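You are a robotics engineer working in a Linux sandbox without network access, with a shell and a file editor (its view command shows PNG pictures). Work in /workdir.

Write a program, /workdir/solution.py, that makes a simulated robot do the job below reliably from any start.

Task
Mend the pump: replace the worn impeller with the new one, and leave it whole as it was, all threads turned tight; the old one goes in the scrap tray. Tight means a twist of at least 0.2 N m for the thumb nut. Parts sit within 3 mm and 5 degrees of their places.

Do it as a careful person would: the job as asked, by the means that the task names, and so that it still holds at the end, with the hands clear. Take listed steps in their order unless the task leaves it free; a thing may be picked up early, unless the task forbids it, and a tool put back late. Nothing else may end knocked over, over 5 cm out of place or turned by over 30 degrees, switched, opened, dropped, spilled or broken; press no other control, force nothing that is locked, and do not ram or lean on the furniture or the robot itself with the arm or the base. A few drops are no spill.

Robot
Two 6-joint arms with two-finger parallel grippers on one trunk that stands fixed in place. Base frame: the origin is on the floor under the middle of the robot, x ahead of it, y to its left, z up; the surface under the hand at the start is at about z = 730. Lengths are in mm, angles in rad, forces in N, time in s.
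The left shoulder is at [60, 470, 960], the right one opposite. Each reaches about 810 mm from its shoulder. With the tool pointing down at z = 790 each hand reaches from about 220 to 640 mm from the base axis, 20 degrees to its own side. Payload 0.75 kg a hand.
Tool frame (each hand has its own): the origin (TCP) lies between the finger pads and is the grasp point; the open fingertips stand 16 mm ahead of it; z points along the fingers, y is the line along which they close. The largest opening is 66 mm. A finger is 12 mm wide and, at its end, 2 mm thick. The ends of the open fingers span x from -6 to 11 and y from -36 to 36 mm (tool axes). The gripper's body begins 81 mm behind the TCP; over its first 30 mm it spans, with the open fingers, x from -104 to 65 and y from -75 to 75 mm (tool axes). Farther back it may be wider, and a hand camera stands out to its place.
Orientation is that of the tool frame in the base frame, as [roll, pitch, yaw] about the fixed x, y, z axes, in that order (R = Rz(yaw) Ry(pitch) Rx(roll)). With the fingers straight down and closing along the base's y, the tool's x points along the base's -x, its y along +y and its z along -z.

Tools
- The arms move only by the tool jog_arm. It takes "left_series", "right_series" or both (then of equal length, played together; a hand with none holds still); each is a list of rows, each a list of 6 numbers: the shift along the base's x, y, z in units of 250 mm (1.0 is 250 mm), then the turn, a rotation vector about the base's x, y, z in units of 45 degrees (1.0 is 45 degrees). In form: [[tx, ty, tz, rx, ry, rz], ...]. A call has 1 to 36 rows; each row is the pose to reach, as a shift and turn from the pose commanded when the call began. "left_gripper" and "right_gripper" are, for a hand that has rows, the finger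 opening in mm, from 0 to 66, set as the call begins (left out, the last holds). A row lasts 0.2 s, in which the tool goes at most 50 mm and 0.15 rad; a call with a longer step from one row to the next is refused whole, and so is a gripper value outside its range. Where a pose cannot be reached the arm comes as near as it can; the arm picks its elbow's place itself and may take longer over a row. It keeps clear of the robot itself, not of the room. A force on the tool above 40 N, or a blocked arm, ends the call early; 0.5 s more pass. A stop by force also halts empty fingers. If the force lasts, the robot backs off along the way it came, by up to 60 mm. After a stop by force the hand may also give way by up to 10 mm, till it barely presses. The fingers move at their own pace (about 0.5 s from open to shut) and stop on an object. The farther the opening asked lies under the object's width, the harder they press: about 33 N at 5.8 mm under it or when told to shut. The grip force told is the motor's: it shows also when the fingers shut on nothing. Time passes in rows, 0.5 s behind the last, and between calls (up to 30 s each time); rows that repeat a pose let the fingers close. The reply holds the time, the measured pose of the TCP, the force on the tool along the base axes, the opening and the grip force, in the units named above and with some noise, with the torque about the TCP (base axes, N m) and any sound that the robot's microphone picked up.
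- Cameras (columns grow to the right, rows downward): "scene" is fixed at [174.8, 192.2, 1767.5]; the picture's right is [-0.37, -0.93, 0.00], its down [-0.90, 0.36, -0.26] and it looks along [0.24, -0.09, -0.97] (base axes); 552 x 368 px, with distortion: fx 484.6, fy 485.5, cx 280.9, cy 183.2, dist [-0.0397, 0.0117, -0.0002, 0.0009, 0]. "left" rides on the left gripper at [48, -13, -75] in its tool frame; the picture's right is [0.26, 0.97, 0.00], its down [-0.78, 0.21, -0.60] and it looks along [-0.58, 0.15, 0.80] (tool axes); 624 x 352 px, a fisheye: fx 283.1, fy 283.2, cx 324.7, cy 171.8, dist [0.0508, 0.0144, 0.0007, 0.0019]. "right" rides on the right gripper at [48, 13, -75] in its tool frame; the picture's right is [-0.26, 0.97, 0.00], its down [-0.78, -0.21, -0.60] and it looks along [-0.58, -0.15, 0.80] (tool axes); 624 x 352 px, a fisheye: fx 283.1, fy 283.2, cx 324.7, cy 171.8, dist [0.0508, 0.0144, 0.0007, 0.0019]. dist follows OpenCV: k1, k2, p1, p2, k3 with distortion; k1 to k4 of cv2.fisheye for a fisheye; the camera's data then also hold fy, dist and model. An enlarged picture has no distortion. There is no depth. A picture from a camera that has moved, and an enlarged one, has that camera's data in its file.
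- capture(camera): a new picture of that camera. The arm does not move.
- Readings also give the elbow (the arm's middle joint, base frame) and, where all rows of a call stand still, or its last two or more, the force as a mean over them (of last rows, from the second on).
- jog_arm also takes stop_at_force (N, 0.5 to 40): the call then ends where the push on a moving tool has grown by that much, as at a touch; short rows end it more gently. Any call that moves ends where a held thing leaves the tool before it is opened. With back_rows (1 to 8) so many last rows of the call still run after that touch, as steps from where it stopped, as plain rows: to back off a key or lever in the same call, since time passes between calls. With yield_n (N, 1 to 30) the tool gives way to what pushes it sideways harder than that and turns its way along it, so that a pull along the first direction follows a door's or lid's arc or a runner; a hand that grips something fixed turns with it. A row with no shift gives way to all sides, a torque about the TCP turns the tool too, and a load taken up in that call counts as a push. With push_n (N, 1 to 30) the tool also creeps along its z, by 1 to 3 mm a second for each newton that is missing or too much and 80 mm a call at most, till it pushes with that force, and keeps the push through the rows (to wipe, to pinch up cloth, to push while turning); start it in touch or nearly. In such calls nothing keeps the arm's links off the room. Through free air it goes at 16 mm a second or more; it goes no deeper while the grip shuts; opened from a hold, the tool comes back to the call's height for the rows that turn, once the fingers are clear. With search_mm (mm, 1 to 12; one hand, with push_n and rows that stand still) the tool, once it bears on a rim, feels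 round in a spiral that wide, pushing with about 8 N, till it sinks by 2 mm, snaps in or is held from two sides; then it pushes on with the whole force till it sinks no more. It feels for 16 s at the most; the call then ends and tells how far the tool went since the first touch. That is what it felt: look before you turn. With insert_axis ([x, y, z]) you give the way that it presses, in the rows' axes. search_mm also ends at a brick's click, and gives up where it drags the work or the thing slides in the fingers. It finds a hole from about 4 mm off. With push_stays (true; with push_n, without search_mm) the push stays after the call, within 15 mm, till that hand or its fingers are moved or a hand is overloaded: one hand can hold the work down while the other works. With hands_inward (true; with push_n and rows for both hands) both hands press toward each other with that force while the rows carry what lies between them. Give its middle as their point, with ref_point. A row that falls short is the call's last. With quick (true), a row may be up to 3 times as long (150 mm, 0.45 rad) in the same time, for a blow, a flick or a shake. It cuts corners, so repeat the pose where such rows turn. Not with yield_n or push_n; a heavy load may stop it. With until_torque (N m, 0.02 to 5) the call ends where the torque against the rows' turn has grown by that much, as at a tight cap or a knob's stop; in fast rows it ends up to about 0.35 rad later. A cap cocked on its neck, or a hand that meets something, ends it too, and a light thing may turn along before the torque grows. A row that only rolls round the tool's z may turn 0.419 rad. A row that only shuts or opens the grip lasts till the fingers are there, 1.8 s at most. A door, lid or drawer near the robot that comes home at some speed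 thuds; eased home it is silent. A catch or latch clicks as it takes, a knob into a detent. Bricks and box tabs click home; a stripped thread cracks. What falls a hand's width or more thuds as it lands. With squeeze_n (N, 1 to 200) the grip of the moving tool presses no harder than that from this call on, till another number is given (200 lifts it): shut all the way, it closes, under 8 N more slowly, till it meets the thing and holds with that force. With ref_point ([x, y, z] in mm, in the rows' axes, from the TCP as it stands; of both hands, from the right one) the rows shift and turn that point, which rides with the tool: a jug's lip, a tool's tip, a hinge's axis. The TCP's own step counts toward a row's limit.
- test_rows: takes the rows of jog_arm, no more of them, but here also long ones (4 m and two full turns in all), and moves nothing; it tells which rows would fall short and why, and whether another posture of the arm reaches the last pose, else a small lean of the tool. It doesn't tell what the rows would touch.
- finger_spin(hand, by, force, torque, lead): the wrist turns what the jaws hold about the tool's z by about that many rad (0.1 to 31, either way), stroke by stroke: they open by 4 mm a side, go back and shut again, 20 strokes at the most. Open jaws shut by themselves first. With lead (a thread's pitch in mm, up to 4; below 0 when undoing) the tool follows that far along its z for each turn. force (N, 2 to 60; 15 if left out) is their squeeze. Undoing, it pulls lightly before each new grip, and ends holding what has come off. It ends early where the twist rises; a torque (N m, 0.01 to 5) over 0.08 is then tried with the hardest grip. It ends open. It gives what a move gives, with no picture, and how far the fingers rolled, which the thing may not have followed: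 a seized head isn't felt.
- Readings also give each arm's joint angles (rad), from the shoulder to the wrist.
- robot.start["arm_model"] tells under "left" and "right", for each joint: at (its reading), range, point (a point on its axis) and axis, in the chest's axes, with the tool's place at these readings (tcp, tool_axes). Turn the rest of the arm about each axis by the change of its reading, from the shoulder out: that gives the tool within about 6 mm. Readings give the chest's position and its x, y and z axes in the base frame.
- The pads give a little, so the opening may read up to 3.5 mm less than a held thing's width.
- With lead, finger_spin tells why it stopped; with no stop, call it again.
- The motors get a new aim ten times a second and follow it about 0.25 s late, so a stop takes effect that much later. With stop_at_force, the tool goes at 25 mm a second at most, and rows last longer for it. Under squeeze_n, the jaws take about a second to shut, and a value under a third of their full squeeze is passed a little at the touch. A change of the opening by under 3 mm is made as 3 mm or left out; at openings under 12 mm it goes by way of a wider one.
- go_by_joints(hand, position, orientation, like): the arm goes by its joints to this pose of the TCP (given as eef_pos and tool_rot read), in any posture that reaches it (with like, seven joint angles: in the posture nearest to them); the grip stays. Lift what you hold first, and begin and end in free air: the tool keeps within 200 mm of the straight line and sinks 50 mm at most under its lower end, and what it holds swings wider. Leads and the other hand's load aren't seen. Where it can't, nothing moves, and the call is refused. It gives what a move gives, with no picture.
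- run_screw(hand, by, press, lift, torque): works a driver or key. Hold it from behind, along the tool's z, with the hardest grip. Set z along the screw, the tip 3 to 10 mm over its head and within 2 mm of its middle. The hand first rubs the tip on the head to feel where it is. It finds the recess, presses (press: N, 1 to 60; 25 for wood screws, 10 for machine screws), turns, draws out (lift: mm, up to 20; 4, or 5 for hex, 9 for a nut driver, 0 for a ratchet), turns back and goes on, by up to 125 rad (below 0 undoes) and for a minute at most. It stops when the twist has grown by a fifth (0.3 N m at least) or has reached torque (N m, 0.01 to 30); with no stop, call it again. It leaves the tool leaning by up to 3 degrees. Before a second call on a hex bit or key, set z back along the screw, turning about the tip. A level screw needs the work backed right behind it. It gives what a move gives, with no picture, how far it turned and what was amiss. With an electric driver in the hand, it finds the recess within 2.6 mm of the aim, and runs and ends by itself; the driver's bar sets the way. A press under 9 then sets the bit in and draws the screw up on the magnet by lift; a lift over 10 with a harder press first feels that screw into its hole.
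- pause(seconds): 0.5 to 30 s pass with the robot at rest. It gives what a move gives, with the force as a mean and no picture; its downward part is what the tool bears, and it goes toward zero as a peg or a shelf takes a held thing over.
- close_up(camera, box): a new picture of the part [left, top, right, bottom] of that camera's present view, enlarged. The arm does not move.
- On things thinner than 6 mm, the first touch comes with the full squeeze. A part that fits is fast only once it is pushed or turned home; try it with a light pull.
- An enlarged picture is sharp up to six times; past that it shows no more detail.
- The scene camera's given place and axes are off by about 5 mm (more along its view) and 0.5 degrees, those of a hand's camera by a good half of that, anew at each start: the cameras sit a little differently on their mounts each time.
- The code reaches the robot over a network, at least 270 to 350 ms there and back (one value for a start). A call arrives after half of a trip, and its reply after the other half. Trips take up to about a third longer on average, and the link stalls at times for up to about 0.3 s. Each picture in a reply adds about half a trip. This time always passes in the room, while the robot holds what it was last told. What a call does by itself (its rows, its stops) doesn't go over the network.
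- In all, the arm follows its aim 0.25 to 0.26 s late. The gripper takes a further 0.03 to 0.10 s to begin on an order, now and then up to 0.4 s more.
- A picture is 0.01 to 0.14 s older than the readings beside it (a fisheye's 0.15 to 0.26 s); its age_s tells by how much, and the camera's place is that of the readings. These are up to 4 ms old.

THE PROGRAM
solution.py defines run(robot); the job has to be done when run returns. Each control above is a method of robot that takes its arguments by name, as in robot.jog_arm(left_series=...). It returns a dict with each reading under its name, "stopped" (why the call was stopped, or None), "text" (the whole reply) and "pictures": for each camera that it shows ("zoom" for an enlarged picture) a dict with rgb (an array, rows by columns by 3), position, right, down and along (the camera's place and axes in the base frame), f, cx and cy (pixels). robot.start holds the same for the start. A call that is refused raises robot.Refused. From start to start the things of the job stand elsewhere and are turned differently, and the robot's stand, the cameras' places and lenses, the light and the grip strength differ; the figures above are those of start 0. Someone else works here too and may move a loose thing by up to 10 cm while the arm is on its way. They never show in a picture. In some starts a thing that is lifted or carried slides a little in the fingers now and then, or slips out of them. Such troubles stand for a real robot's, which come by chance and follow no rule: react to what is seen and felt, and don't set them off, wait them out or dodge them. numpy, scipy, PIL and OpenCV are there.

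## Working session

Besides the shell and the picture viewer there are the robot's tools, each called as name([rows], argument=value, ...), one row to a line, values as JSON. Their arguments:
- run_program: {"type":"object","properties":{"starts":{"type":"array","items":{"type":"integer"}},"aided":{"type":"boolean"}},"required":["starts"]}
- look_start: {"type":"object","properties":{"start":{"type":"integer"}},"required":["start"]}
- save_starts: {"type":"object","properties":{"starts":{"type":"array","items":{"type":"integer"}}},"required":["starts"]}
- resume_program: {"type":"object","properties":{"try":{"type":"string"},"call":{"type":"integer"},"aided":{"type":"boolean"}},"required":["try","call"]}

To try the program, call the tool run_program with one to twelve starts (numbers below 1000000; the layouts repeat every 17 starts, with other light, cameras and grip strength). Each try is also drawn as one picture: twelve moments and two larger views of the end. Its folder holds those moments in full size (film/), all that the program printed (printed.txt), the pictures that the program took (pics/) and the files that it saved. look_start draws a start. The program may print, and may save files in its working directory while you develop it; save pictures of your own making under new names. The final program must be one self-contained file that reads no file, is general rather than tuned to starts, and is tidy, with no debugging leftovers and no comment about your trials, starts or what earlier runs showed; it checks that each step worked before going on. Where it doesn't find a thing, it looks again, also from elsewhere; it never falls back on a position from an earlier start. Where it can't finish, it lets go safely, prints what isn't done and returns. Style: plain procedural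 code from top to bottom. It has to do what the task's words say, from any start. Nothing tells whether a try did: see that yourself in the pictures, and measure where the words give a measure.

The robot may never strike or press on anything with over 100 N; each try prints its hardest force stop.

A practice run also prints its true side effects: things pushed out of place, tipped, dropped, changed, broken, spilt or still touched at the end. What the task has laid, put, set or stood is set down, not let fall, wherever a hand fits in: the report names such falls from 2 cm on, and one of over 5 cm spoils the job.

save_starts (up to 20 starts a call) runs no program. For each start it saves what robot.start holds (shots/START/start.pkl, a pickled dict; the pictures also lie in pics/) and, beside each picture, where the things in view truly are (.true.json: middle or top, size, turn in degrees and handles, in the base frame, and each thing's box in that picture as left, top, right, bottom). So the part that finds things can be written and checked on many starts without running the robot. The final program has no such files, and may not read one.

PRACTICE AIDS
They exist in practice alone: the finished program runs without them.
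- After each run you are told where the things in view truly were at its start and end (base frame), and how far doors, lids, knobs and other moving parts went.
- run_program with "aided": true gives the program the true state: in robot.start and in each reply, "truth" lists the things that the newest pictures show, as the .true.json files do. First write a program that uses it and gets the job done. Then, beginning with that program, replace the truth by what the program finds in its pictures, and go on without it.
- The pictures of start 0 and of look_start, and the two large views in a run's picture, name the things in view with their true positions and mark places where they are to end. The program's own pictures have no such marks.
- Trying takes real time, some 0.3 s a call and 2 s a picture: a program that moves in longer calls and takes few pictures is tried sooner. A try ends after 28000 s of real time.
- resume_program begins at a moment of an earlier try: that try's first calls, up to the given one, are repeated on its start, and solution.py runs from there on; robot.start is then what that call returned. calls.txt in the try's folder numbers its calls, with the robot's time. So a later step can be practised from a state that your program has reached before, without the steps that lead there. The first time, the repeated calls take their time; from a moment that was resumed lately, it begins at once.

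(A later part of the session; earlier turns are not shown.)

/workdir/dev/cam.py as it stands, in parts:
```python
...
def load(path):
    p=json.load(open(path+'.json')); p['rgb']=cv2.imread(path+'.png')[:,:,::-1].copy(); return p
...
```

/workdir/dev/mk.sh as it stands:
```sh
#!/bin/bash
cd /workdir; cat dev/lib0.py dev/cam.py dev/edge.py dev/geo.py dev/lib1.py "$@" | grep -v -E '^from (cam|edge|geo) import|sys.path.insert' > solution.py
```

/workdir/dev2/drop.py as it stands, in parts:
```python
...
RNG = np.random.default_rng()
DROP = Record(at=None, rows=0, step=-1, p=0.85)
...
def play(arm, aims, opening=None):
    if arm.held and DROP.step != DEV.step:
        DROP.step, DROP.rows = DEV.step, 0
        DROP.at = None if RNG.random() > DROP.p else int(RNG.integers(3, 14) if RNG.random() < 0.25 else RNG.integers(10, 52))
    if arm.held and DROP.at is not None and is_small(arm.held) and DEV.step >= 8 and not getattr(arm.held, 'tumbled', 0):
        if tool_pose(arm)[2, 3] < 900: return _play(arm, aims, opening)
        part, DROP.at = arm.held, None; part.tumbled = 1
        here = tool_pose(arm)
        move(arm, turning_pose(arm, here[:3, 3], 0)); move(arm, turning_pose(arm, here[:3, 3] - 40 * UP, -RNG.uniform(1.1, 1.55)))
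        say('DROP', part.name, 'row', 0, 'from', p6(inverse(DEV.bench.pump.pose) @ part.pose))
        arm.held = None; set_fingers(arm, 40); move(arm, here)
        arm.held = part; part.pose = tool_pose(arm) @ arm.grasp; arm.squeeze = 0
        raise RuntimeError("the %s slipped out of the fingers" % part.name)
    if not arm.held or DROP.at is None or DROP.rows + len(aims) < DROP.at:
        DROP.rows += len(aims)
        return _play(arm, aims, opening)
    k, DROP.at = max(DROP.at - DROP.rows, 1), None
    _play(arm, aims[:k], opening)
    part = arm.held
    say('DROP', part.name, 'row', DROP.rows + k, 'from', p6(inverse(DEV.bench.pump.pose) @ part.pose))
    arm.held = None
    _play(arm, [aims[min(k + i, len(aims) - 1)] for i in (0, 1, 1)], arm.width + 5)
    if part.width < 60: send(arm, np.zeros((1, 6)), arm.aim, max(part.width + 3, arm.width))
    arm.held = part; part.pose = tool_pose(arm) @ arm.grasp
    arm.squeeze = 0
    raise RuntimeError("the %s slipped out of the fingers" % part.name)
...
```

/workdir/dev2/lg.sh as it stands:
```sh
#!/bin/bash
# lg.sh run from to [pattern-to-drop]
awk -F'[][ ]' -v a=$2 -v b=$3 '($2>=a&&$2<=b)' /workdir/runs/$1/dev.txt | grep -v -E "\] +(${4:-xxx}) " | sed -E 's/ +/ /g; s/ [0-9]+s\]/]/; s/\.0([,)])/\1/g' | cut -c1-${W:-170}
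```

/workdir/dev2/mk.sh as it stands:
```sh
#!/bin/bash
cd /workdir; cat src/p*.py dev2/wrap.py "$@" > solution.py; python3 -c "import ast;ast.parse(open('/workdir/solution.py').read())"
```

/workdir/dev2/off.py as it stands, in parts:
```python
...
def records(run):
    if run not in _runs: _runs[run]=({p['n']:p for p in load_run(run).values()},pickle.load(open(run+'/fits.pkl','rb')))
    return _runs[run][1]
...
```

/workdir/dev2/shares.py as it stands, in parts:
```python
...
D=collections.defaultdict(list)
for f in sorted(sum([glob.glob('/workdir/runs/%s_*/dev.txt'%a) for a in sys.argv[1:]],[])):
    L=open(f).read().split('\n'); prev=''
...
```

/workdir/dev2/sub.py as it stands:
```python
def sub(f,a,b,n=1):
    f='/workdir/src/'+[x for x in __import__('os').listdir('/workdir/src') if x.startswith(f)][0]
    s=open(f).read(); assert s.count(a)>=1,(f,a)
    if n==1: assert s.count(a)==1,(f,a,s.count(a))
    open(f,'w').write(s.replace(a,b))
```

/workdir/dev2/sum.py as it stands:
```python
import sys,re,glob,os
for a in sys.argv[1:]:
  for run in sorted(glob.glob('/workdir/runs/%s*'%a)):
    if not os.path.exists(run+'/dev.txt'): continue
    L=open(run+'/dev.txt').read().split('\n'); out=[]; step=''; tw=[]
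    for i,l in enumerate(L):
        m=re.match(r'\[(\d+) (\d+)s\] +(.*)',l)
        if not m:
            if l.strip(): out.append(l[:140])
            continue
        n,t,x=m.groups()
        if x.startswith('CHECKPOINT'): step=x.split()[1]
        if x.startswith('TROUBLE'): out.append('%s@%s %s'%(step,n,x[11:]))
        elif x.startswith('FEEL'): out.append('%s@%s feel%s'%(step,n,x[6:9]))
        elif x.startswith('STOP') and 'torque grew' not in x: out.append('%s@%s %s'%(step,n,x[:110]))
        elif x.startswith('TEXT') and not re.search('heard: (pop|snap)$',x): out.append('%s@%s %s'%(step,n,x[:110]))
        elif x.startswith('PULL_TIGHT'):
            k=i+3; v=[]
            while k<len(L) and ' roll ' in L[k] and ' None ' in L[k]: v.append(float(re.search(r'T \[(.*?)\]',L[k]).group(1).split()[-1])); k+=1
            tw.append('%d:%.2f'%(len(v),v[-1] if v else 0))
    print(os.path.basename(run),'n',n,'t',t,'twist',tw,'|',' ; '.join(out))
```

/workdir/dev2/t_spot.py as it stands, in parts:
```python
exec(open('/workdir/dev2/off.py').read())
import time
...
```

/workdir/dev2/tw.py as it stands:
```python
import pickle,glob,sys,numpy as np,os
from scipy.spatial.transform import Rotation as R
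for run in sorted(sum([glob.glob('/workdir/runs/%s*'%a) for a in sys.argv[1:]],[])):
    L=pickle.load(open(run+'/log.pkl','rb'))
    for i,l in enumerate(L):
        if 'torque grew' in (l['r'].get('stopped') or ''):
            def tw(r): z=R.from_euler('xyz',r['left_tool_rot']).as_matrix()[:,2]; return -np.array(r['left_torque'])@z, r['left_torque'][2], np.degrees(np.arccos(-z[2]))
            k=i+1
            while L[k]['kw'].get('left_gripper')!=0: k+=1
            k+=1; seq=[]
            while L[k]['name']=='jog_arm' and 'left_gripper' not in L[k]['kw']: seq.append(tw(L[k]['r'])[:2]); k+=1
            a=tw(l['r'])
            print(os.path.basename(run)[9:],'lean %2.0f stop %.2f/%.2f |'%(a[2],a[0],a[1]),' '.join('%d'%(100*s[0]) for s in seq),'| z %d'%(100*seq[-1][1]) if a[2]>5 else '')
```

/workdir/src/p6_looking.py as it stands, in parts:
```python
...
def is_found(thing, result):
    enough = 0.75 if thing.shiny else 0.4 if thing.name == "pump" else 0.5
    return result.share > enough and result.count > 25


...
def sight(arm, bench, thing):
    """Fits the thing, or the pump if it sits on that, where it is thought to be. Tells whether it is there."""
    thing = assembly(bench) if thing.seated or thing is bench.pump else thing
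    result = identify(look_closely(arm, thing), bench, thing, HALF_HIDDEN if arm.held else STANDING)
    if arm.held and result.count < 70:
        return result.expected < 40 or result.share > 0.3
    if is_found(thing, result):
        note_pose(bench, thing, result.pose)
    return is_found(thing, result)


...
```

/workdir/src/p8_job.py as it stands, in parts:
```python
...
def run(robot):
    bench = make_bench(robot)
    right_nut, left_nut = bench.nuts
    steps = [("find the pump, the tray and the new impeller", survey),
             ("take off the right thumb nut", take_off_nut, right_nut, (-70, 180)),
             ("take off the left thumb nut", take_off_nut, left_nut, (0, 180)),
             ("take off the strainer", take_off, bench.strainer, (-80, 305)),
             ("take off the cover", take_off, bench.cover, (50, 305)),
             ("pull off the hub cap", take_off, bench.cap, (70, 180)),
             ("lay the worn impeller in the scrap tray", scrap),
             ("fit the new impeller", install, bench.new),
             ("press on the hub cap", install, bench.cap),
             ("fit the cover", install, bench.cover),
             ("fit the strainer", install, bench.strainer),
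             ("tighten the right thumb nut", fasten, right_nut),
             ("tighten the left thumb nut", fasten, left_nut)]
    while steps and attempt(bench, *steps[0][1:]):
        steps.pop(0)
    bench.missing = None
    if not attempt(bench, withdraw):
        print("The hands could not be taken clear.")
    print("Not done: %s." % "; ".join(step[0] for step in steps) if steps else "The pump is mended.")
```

```bash
cd /workdir; python3 dev2/sum.py 048 | cut -c1-200; n=$(grep -m1 "fingers missed" runs/048_start158/dev.txt | sed -E 's/\[([0-9]+).*/\1/'); W=200 dev2/lg.sh 048_start158 $((n-14)) $((n+16)) "settle" | grep -v "share 0.[0-6]" | head -50
```

```text
048_start152 n 572 t 1276 twist ['14:0.40', '0:0.00'] | 09@363 feel1.0 ; 11@416 feel1.0 ; 11@417 feel1.5
048_start153 n 496 t 1103 twist ['6:0.33', '9:0.34'] | 10@324 feel1.0 ; 10@325 feel1.5 ; 10@326 feel2.0 ; 10@327 feel2.5 ; 11@353 feel1.0 ; 12@432 feel1.0 ; 12@433 feel1.5 ; 12@434 feel2.0
048_start154 n 548 t 1205 twist ['8:0.33', '11:0.34'] | 11@412 feel1.0 ; 12@490 feel1.0
048_start155 n 669 t 1456 twist ['13:0.32', '12:0.39'] | 11@474 feel1.0
048_start156 n 550 t 1276 twist ['9:0.34', '10:0.38'] | 04@153 STOP stopped in row 7 (left hand): the held thing left the tool; the commanded pose is now the measured one ; 04@153 TEXT stopped in row 
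048_start157 n 552 t 1200 twist ['0:0.00', '13:0.33'] | 11@403 feel1.0 ; 12@488 feel1.0
048_start158 n 600 t 1281 twist ['8:0.39', '10:0.32'] | 07@310 feel1.0 ; 08@338 feel1.0 ; 10@397 feel1.0 ; 10@398 feel1.5 ; 10@399 feel2.0 ; 11@418 pick the fingers missed the right thumb nut ; 11@423
048_start159 n 642 t 1377 twist ['16:0.44', '7:0.41', '10:0.36'] | 02@110 STOP stopped in row 6 (left hand): the held thing left the tool; the commanded pose is now the measured one ; 02@110 TEXT stop
048_start160 n 706 t 1490 twist ['0:0.00', '13:0.37', '12:0.33'] | 07@359 feel1.0 ; 11@475 feel1.0 ; 11@476 feel1.5
048_start161 n 552 t 1214 twist ['15:0.40', '15:0.39'] | 12@487 feel1.0
048_start162 n 550 t 1253 twist ['11:0.39', '10:0.32'] | 
048_start163 n 627 t 1346 twist ['16:0.39', '7:0.36'] | 
[404] fit 92 pump share 0.82 n 362 (437.2 131.2 742.2 | h 0.2 tilt 0.1 0.1) moved [ 0.71 -0.15 0.52 -0.06 0.05 0.15] [(436, 130, 802, -90, 0)]
[405] fit 93 strainer share 0.88 n 257 (437.4 131.3 846.2 | h -0.0 tilt -0.0 0.1) moved [ 0.2 0.11 0.02 -0.12 -0. -0.19] [(430, 130, 863, -90, 0)]
[405] CHECKPOINT 11 call 405
[405] FASTEN right thumb nut
[405] INSTALL right thumb nut
[405] PICK left right thumb nut
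[406] move left (368.5 309.6 924.0 | h -5.7 tilt 0.0 0) off [-1.56 0.13 -0.32 -0.14 -0.29 0.06] F [-1.1 1. -1.1] T [-0.09 -0.02 0.01] w 65.8 0
[407] move left (368.5 309.6 806.8 | h -5.7 tilt 0.0 0) off [ 1.73 -1.06 0.82 -0.03 -0.13 -0.03] F [-0.4 -0.5 0. ] T [-0.02 0. 0.07] w 65.8 0
[408] fit 94 right thumb nut share 0.99 n 75 (368.5 309.6 742.5 | h -3.9 tilt -0.0 0) moved [-0.05 -0.04 0.27 -0. -0. -0.1 ] [(430, 309, 750, -169, 0), (360, 308, 750, 157, 0)]
[409] move left (368.5 309.6 781.0 | h -5.7 tilt 0.0 0) off [-0.05 -0.27 -0.6 -0.11 0.19 -0.21] F [-2.1 0.6 0. ] T [-0.05 -0.12 -0.04] w 38.9 0
[410] move left (368.5 309.6 765.0 | h -5.7 tilt 0.0 0) off [ 1.16 0.37 1.38 0.08 -0.15 -0.01] F [-0.6 0.9 -0.6] T [-0.04 -0.09 0.02] w 38.9 0
[415] fingers 0 F [ 1.4 0.2 -0.2] T [0.05 0.11 0.01] w 0.0 26
[416] fingers 39 F [-0.9 0.4 -1.4] T [-0.08 -0.1 0.03] w 39.0 0
[417] move left (368.9 309.9 777.8 | h -5.7 tilt 0.3 -0) off [ 1.03 -0.15 -1.59 -0.06 0.2 -0.24] F [ 2.4 -1.4 -1.7] T [-0.05 -0.04 0.01] w 39.0 0
[418] move left (368.9 309.9 807.8 | h -5.7 tilt 0.3 -0) off [ 1.27 -0.21 0.56 -0.01 -0.11 -0.07] F [ 1.1 -0.9 -0.5] T [0.03 0.14 0.05] w 66.0 0
[418] TROUBLE in pick the fingers missed the right thumb nut
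[418] RECOVER
[419] fingers 66.0 F [ 2.4 -1.7 -0.5] T [0.04 0.15 0.01] w 66.0 0
[420] move left (370.1 309.7 828.4 | h -5.7 tilt 0.4 -0.1) off [ 0.42 -0.59 -1.59 -0.1 0.29 0.15] F [ 2.7 -1.9 -0.8] T [0.04 0.11 0.04] w 66.0 0
[421] move left (370.5 309.1 924.0 | h -5.6 tilt 0.1 -0.1) off [-0.86 0.46 -0.09 -0.11 -0.16 0.04] F [-2.9 2. -1.2] T [-0.09 -0.07 0.03] w 66.0 0
[421] FASTEN right thumb nut
[421] INSTALL right thumb nut
[421] PICK left right thumb nut
[422] move left (368.5 309.6 807.0 | h -5.7 tilt 0.0 0) off [-0.23 -0.16 -0.95 0.13 0.19 -0.13] F [-2.9 1.3 -0.9] T [-0.02 -0.1 -0.02] w 66.0 0
[423] TROUBLE in pick the right thumb nut is not where it was
[423] RECOVER
[424] fingers 66.0 F [-0.9 0.6 0.4] T [-0.03 -0.15 -0.04] w 66.0 0
[425] move left (368.8 309.2 826.5 | h -5.9 tilt -0.1 0) off [ 0.39 -0.58 -1.3 0.01 0.22 -0.13] F [ 0.9 0.2 -1.5] T [-0.01 -0.01 -0.02] w 66.0 0
[426] move left (369.2 308.6 924.0 | h -6.0 tilt -0.4 0) off [ 0.24 0.95 -1.08 0.01 0.11 0.02] F [ 1.8 -1.2 0.4] T [0.03 0.12 0.03] w 66.0 0
[426] SEARCH right thumb nut
[426] SPOT_FROM_HAND left right thumb nut
[427] move left (315.8 338.3 964.0 | h -28.6 tilt 0.0 0) off [-0.11 -0.36 0.96 -0.2 -0.22 -0.05] F [ 1.4 -0.1 -1. ] T [-0.08 -0.08 -0.02] w 66.0 0
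[430] fit 151 right thumb nut share 1.00 n 76 (372.1 368.0 744.1 | h 3.0 tilt -0.0 0) moved [ 0.39 0.59 2.08 -0.01 -0. 3.02] [(430, 309, 750, -169, 0), (364, 366, 750, 158, 0)]
[430] FASTEN right thumb nut
[430] INSTALL right thumb nut
[430] PICK left right thumb nut
[431] move left (372.1 368.0 965.4 | h -19.2 tilt 0.0 0) off [-0.29 0.21 -0.75 0.07 0.11 0.24] F [-2.2 0.3 -1.8] T [-0.08 -0.13 -0.04] w 66.0 0
[432] move left (372.1 368.0 808.6 | h -19.2 tilt 0.0 0) off [ 1.12 -0.83 1.63 -0.17 0.01 -0.17] F [ 0.3 -1.2 -0.4] T [ 0.03 0.11 -0.02] w 66.0 0
[433] fit 152 right thumb nut share 1.00 n 76 (371.8 368.4 743.9 | h 3.2 tilt 0.0 -0) moved [-0.3 0.37 -0.15 0. 0. 0.14] [(430, 309, 750, -169, 0), (364, 366, 750, 158, 0)]
[434] move left (371.8 368.4 782.4 | h -19.1 tilt 0.0 0) off [ 0.65 0.36 -0.34 0.19 0.02 -0.05] F [ 0.4 -0.1 0.3] T [ 0.06 0.09 -0.02] w 39.0 0
```

```bash
cd /workdir && for s in 160 163 154; do grep -E "CHECKPOINT" runs/048_start$s/dev.txt | sed -E 's/.*call //' | tr '\n' ' '; echo; done; python3 dev2/tw.py 048 2>&1 | cut -c1-200 | head -30
```

```text
0 19 135 185 205 228 252 309 367 394 423 452 632 705 
0 19 112 167 186 206 230 289 341 364 396 422 553 625 
0 18 70 126 149 169 189 254 304 331 360 389 473 546 
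152 lean  4 stop -0.16/-0.16 | 13 21 21 24 26 33 32 33 22 28 35 32 35 40 
152 lean  4 stop -0.12/-0.14 | 13 20 20 22 23 28 34 21 37 35 
153 lean  0 stop -0.12/-0.12 | 18 22 22 28 31 32 
153 lean  1 stop -0.08/-0.08 | 12 12 18 23 29 30 27 36 34 
154 lean  2 stop -0.06/-0.07 | 22 17 10 12 25 29 33 32 
154 lean  2 stop -0.12/-0.12 | 10 16 13 20 18 23 26 29 29 34 33 
155 lean 13 stop -0.17/-0.11 | 13 17 17 20 20 16 13 20 31 36 27 39 39 | z 32
155 lean  5 stop -0.14/-0.14 | 14 15 21 21 24 31 34 23 37 25 40 37 | z 39
156 lean  3 stop -0.13/-0.13 | 13 16 23 23 23 33 27 41 34 
156 lean  1 stop -0.15/-0.15 | 22 24 24 33 28 36 31 28 41 37 
157 lean  2 stop -0.21/-0.21 | 24 30 22 37 30 38 30 43 37 
157 lean  2 stop -0.15/-0.15 | 13 17 24 27 29 25 21 16 17 25 30 36 32 
158 lean  3 stop -0.12/-0.11 | 15 18 18 21 27 27 36 37 
158 lean  3 stop -0.11/-0.10 | 11 17 16 22 20 27 32 24 35 32 
159 lean  1 stop -0.09/-0.09 | 17 16 22 23 28 30 33 29 30 25 22 18 11 35 22 43 
159 lean  1 stop -0.12/-0.12 | 25 21 16 7 24 45 41 
159 lean  1 stop -0.10/-0.10 | 9 15 16 22 24 27 32 29 34 35 
160 lean 13 stop -0.08/-0.06 | 2 2 1 2 | z 4
160 lean 14 stop -0.10/-0.05 | 13 12 15 18 16 12 8 23 35 32 25 37 41 | z 37
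160 lean  0 stop -0.11/-0.11 | 9 14 1 16 17 19 22 26 30 26 37 33 
161 lean  1 stop -0.12/-0.12 | 15 19 24 24 31 25 25 25 17 18 26 35 27 35 40 
161 lean  1 stop -0.10/-0.10 | 13 15 16 23 22 16 14 24 27 32 26 34 30 37 39 
162 lean  2 stop -0.13/-0.12 | 14 22 25 24 31 26 31 32 29 43 38 
162 lean  2 stop -0.09/-0.08 | 5 7 19 13 13 22 24 30 36 32 
163 lean 12 stop -0.04/-0.04 | 10 12 17 7 3 14 19 22 28 31 40 37 40 37 49 49 | z 39
163 lean  2 stop -0.09/-0.09 | 16 26 26 32 25 35 35 
```

```bash
cd /workdir && W=130 dev2/lg.sh 047_start143 279 294 "settle|move|fingers" | grep -v "share 0.[0-4]" | head -20;  W=130 dev2/lg.sh 047_start151 250 272 "settle|move|fingers" | grep -v "share 0.[0-4]" | head -20; W=130 dev2/lg.sh 047_start147 214 230 "settle|move|fingers" | grep -v "share 0.[0-4]" | head; for s in 152 153 154 155 156 157 158 159 160 161 162 163; do awk -F'[][ ]' '$2<=12' runs/048_start$s/dev.txt | grep "fit " | sed -E 's/.*fit [0-9]+ (\w+).*share (\S+) n.*/\1 \2/' | head -7 | tr '\n' ';'; echo; done; ls shots | wc -l
```

```text
[279] DROP worn impeller row 28 from (-131.6 -94.6 154.8 | h -16.0 tilt -0.1 -0.2)
[280] TEXT heard: thud
[281] TROUBLE in park the worn impeller slipped out of the fingers
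[281] RECOVER
[282] SEARCH worn impeller
[282] SPOT_FROM_HAND left worn impeller
[284] fit 101 worn impeller share 0.70 n 26 (492.9 83.0 820.7 | h 0.3 tilt 6.5 -1.3) moved [2.88 2.43 0.54 1.31 6.56 0. ] [(346, -
[285] fit 102 pump share 0.77 n 178 (490.2 79.9 742.5 | h 0.3 tilt 0.0 0) moved [ 0.23 -0.61 0.35 -0.05 0.01 0.05] [(486, 79, 802,
[285] FOUND worn impeller (492.9 83.0 820.7 | h 0.3 tilt 6.5 -1.3) tilt 7 [(346, -16, 753, -106, 0)]
[285] SCRAP
[285] PARK left worn impeller
[285] PICK left worn impeller
[288] TROUBLE in pick the worn impeller is not where it was
[288] RECOVER
[291] SEARCH worn impeller
[291] SPOT_FROM_HAND left worn impeller
[293] fit 127 worn impeller share 0.92 n 124 (358.2 -15.3 741.9 | h -2.9 tilt 0.0 -0) moved [-1.73 0.1 -0.11 0.04 0.01 -2.93] [(34
[293] SCRAP
[250] DROP worn impeller row 21 from (-41.7 -40.5 151.0 | h -6.2 tilt 0.2 -0.2)
[252] TROUBLE in park the worn impeller slipped out of the fingers
[252] RECOVER
[253] SEARCH worn impeller
[253] SPOT_FROM_HAND left worn impeller
[255] fit 369 worn impeller share 0.57 n 23 (421.6 129.4 819.7 | h 0.1 tilt 12.6 1.6) moved [-5.19 -0.72 -0.15 -1.6 -1.64 0.21] [(
[255] fit 374 worn impeller share 0.72 n 33 (417.9 126.9 822.7 | h 0.2 tilt 19.3 8.4) moved [ -8.33 -2.51 2.46 8.51 -10.07 -0.68] 
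[256] fit 375 pump share 0.75 n 250 (427.3 130.3 741.8 | h -0.0 tilt -0.0 0) moved [-0.19 0.13 0.04 -0.03 -0.03 -0.15] [(437, 131,
[256] FOUND worn impeller (417.9 126.9 822.7 | h 0.2 tilt 19.3 8.4) tilt 22 [(334, 27, 753, 147, 180)]
[256] SCRAP
[256] PARK left worn impeller
[256] PICK left worn impeller
[259] TROUBLE in pick the worn impeller is not where it was
[259] RECOVER
[262] SEARCH worn impeller
[262] SPOT_FROM_HAND left worn impeller
[264] fit 407 worn impeller share 0.50 n 53 (564.3 -36.3 745.2 | h 0.3 tilt 44.6 0.1) moved [ 21.45 -0.04 2.77 -15.32 21. 7.6 ] [(
[264] SPOT_FROM_HAND left worn impeller
[266] SPOT_FROM_HAND left worn impeller
[268] fit 440 worn impeller share 0.52 n 51 (330.6 17.8 741.6 | h 0.0 tilt 3.0 21) moved [ 3.85 7.76 -0.5 -7.21 3.02 -0.34] [(334,
[214] DROP cover row 18 from (21.6 108.4 151.6 | h 0.0 tilt 0.5 -0.4)
[216] TROUBLE in park the cover slipped out of the fingers
[216] RECOVER
[217] SEARCH cover
[217] SPOT_FROM_HAND left cover
[219] SPOT_FROM_HAND left cover
[221] fit 207 cover share 0.52 n 15 (435.1 129.2 839.7 | h 44.1 tilt 0.0 0) moved [-0.75 0.47 -0.16 -0. 0. -0. ] [(465, 230, 798, 
[221] fit 208 cover share 0.65 n 33 (437.0 128.1 840.2 | h 0.1 tilt 4.9 2) moved [-0.74 -0.71 0.26 -1.96 4.93 -0.19] [(465, 230, 7
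[221] fit 209 cover share 0.63 n 34 (434.8 130.8 839.2 | h 0.9 tilt 1.3 -7) moved [-2.97 1.34 -0.9 -7.26 1.2 0.79] [(465, 230, 798
[221] fit 210 cover share 0.50 n 25 (436.3 128.2 841.5 | h 1.2 tilt 5.1 1.1) moved [-0.73 -0.58 1.44 -0.92 -9.25 1.02] [(465, 230,
pump 0.83;scrap 0.77;new 0.86;pump 0.82;
pump 0.80;scrap 0.90;new 0.88;
pump 0.81;scrap 0.86;new 0.81;pump 0.79;
pump 0.79;scrap 0.45;scrap 0.45;scrap 0.45;scrap 0.29;scrap 0.27;scrap 0.27;
pump 0.82;scrap 0.76;new 0.39;new 0.69;new 0.70;new 0.69;new 0.69;
pump 0.84;scrap 0.74;new 0.79;pump 0.81;
pump 0.81;scrap 0.87;new 0.84;pump 0.79;
pump 0.81;scrap 0.79;new 0.86;pump 0.22;pump 0.22;pump 0.79;
pump 0.86;scrap 0.87;new 0.66;pump 0.83;
pump 0.75;scrap 0.66;scrap 0.67;scrap 0.68;scrap 0.39;new 0.76;pump 0.78;
pump 0.84;scrap 0.49;scrap 0.49;scrap 0.49;scrap 0.81;new 0.65;new 0.66;
pump 0.82;scrap 0.88;new 0.92;pump 0.41;pump 0.41;pump 0.78;
17
```

```bash
cd /workdir && cat > dev2/tf.py <<'EOF'
import pickle,glob,sys,numpy as np,collections
exec(open('/workdir/dev2/off.py').read())
D=collections.defaultdict(list)
for run in sorted(sum([glob.glob('/workdir/runs/%s_*'%a) for a in sys.argv[1:]],[])):
    F=pickle.load(open(run+'/fits.pkl','rb')); best={}
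    for f in F:
        r=f['result']
        if f['name'] in('pump','scrap tray') or any(f['held']) or r.count<=25 or r.share<(0.75 if 'cap' in f['name'] else 0.5): continue
        k=(f['n'],f['name'],tuple(np.round(f['pose'][:2,3]/40)))
        if k not in best or r.share>best[k]['result'].share: best[k]=f
    for f in best.values():
        r=f['result']; pump=f['state']['pump'][0]
        if not f['truth']: d=99
        else: d=min(np.hypot(*(r.pose[:2,3]-t[:2])) for t in f['truth'])
        name=f['name'].replace('left ','').replace('right ','')
        D[name,'hi' if r.pose[2,3]>800 else 'lo',d<26].append((round(r.share,2),int(r.count),run[-3:]+':%d'%f['k']))
for k in sorted(D):
    v=D[k]; s=np.array([x[0] for x in v]); n=np.array([x[1] for x in v])
    print(k,len(v),'share',np.percentile(s,[0,10,50,100]),'n',np.percentile(n,[0,10,50,100]), sorted(v,key=lambda x:x[1])[:4] if k[2] else sorted(v,key=lambda x:-x[0])[:6])
EOF
python3 dev2/tf.py 046 047 048 2>&1 | sed 's/np.float64//g' | cut -c1-260
```

```text
('cover', 'hi', np.False_) 19 share [0.5  0.5  0.53 0.7 ] n [26.  33.2 63.  87. ] [((0.7), 35, '147:219'), ((0.61), 47, '147:739'), ((0.58), 45, '147:2804'), ((0.58), 66, '147:4169'), ((0.55), 36, '147:1265'), ((0.55), 62, '147:1372')]
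('cover', 'hi', np.True_) 37 share [0.69 0.74 0.81 0.88] n [107.  111.6 132.  192. ] [((0.69), 107, '156:102'), ((0.72), 110, '139:200'), ((0.74), 110, '159:94'), ((0.74), 111, '142:225')]
('cover', 'lo', np.False_) 2 share [0.51 0.53 0.59 0.68] n [ 48.   56.7  91.5 135. ] [((0.68), 135, '145:172'), ((0.51), 48, '145:309')]
('cover', 'lo', np.True_) 53 share [0.77 0.82 0.88 0.93] n [122.  140.2 151.  234. ] [((0.77), 122, '138:201'), ((0.78), 124, '138:205'), ((0.78), 136, '138:206'), ((0.78), 137, '138:202')]
('hub cap', 'hi', np.False_) 22 share [0.76 0.77 0.87 0.96] n [39.  46.3 61.  80. ] [((0.96), 68, '150:500'), ((0.95), 53, '150:261'), ((0.94), 66, '150:109'), ((0.94), 67, '150:177'), ((0.93), 65, '150:402'), ((0.92), 46, '150:342')]
('hub cap', 'hi', np.True_) 35 share [0.91 0.95 1.   1.  ] n [ 48.   92.4 109.  111. ] [((1.0), 48, '140:91'), ((1.0), 59, '140:93'), ((1.0), 92, '144:192'), ((1.0), 92, '144:194')]
('hub cap', 'lo', np.True_) 91 share [0.78 0.96 0.99 1.  ] n [ 42.  60. 108. 112.] [((0.98), 42, '148:233'), ((0.98), 48, '148:250'), ((1.0), 48, '148:253'), ((0.98), 49, '148:236')]
('new impeller', 'hi', np.False_) 1 share [0.5 0.5 0.5 0.5] n [47. 47. 47. 47.] [((0.5), 47, '146:111')]
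('new impeller', 'hi', np.True_) 22 share [0.7  0.71 0.77 0.84] n [ 75.   79.5 100.  112. ] [((0.72), 75, '138:166'), ((0.72), 76, '139:185'), ((0.71), 79, '146:141'), ((0.72), 84, '155:95')]
('new impeller', 'lo', np.True_) 108 share [0.61 0.69 0.77 0.92] n [ 73.  87. 112. 154.] [((0.78), 73, '156:79'), ((0.61), 75, '142:145'), ((0.71), 82, '146:128'), ((0.77), 84, '139:178')]
('strainer', 'hi', np.True_) 39 share [0.75 0.82 0.87 0.98] n [229.  239.8 255.  272. ] [((0.75), 229, '145:69'), ((0.79), 232, '138:84'), ((0.98), 238, '139:232'), ((0.87), 239, '144:359')]
('strainer', 'lo', np.True_) 63 share [0.71 0.83 0.87 1.  ] n [205.  235.4 256.  274. ] [((0.74), 205, '143:197'), ((0.71), 214, '144:345'), ((0.72), 214, '146:187'), ((0.74), 217, '144:323')]
('thumb nut', 'hi', np.False_) 1 share [0.58 0.58 0.58 0.58] n [42. 42. 42. 42.] [((0.58), 42, '142:596')]
('thumb nut', 'hi', np.True_) 99 share [0.52 0.81 0.93 1.  ] n [40.  57.8 69.  77. ] [((0.52), 40, '151:252'), ((0.57), 43, '151:276'), ((0.59), 45, '144:106'), ((0.53), 48, '151:230')]
('thumb nut', 'lo', np.True_) 163 share [0.51 0.84 0.99 1.  ] n [41. 60. 76. 77.] [((0.51), 41, '142:775'), ((0.61), 42, '142:754'), ((0.66), 42, '146:357'), ((0.55), 47, '146:252')]
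('worn impeller', 'hi', np.False_) 4 share [0.52 0.57 0.71 0.89] n [26.  27.5 32.  40. ] [((0.89), 31, '151:572'), ((0.72), 33, '151:374'), ((0.7), 26, '143:101'), ((0.52), 40, '151:711')]
('worn impeller', 'hi', np.True_) 6 share [0.7  0.74 0.82 0.86] n [ 94.  95. 106. 115.] [((0.84), 94, '159:49'), ((0.7), 96, '141:106'), ((0.78), 98, '159:47'), ((0.81), 114, '145:206')]
('worn impeller', 'lo', np.False_) 2 share [0.5  0.53 0.67 0.84] n [ 53.   61.7  96.5 140. ] [((0.84), 140, '151:887'), ((0.5), 53, '151:407')]
('worn impeller', 'lo', np.True_) 85 share [0.52 0.77 0.91 0.98] n [ 50. 105. 124. 153.] [((0.54), 50, '151:654'), ((0.52), 51, '151:783'), ((0.54), 52, '151:445'), ((0.73), 96, '138:147')]
```

```bash
cd /workdir && for r in 041 047 048; do for d in runs/${r}_*; do awk -F'[][ ]' '$2<=10' $d/dev.txt | grep "fit " | grep -E "scrap|new|pump" | sed -E 's/.*fit [0-9]+ (\w+).*share (\S+) n ([0-9]+).*/\1 \2 \3/' | awk '$2>0.5{if(!($1 in s)){s[$1]=1; printf "%s ", $3}}'; echo -n "| "; done; echo; done
```

```text
677 317 119 | 669 280 124 | 648 250 135 | 674 257 128 | 667 181 137 | 536 133 104 | 661 223 132 | 692 257 145 | 658 280 148 | 641 182 139 | 676 309 145 | 660 255 138 | 
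681 256 130 | 660 282 154 | 654 256 120 | 634 252 147 | 656 227 148 | 608 225 134 | 661 281 145 | 650 205 145 | 574 185 | 652 227 135 | 605 207 150 | 649 279 130 | 
648 199 145 | 661 289 | 653 248 128 | 546 | 666 227 118 | 642 170 134 | 657 282 142 | 613 254 136 | 710 256 115 | 526 109 131 | 545 76 120 | 642 312 153 | 
```

```bash
cd /workdir && cat > /tmp/e3.py <<'EOF'
exec(open('/workdir/dev2/sub.py').read())
sub('p6', '''        if is_found(thing, result):
            return result.pose
''', '''        if is_found(thing, result) and result.count > min(1.25 * thing.radius, 70):
            return result.pose
''')
EOF
python3 /tmp/e3.py
python3 - <<'EOF'
s=open('/workdir/dev2/drop.py').read()
s=s.replace("DROP.at = None if RNG.random() > DROP.p else int(RNG.integers(3, 14) if RNG.random() < 0.25 else RNG.integers(10, 52))",
"DROP.at = None if RNG.random() > (0.35 if arm.held.name in ('hub cap', 'strainer') else 0.8) else int(RNG.integers(3, 14) if RNG.random() < 0.2 else RNG.integers(10, 40))")
s=s.replace("DEV.step >= 8 and not getattr(arm.held, 'tumbled', 0):", "DEV.step in (8, 11) and not getattr(arm.held, 'tumbled', 0):")
open('/workdir/dev2/drop.py','w').write(s)
EOF
dev2/mk.sh dev2/drop.py
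```

```text
(no output)
```

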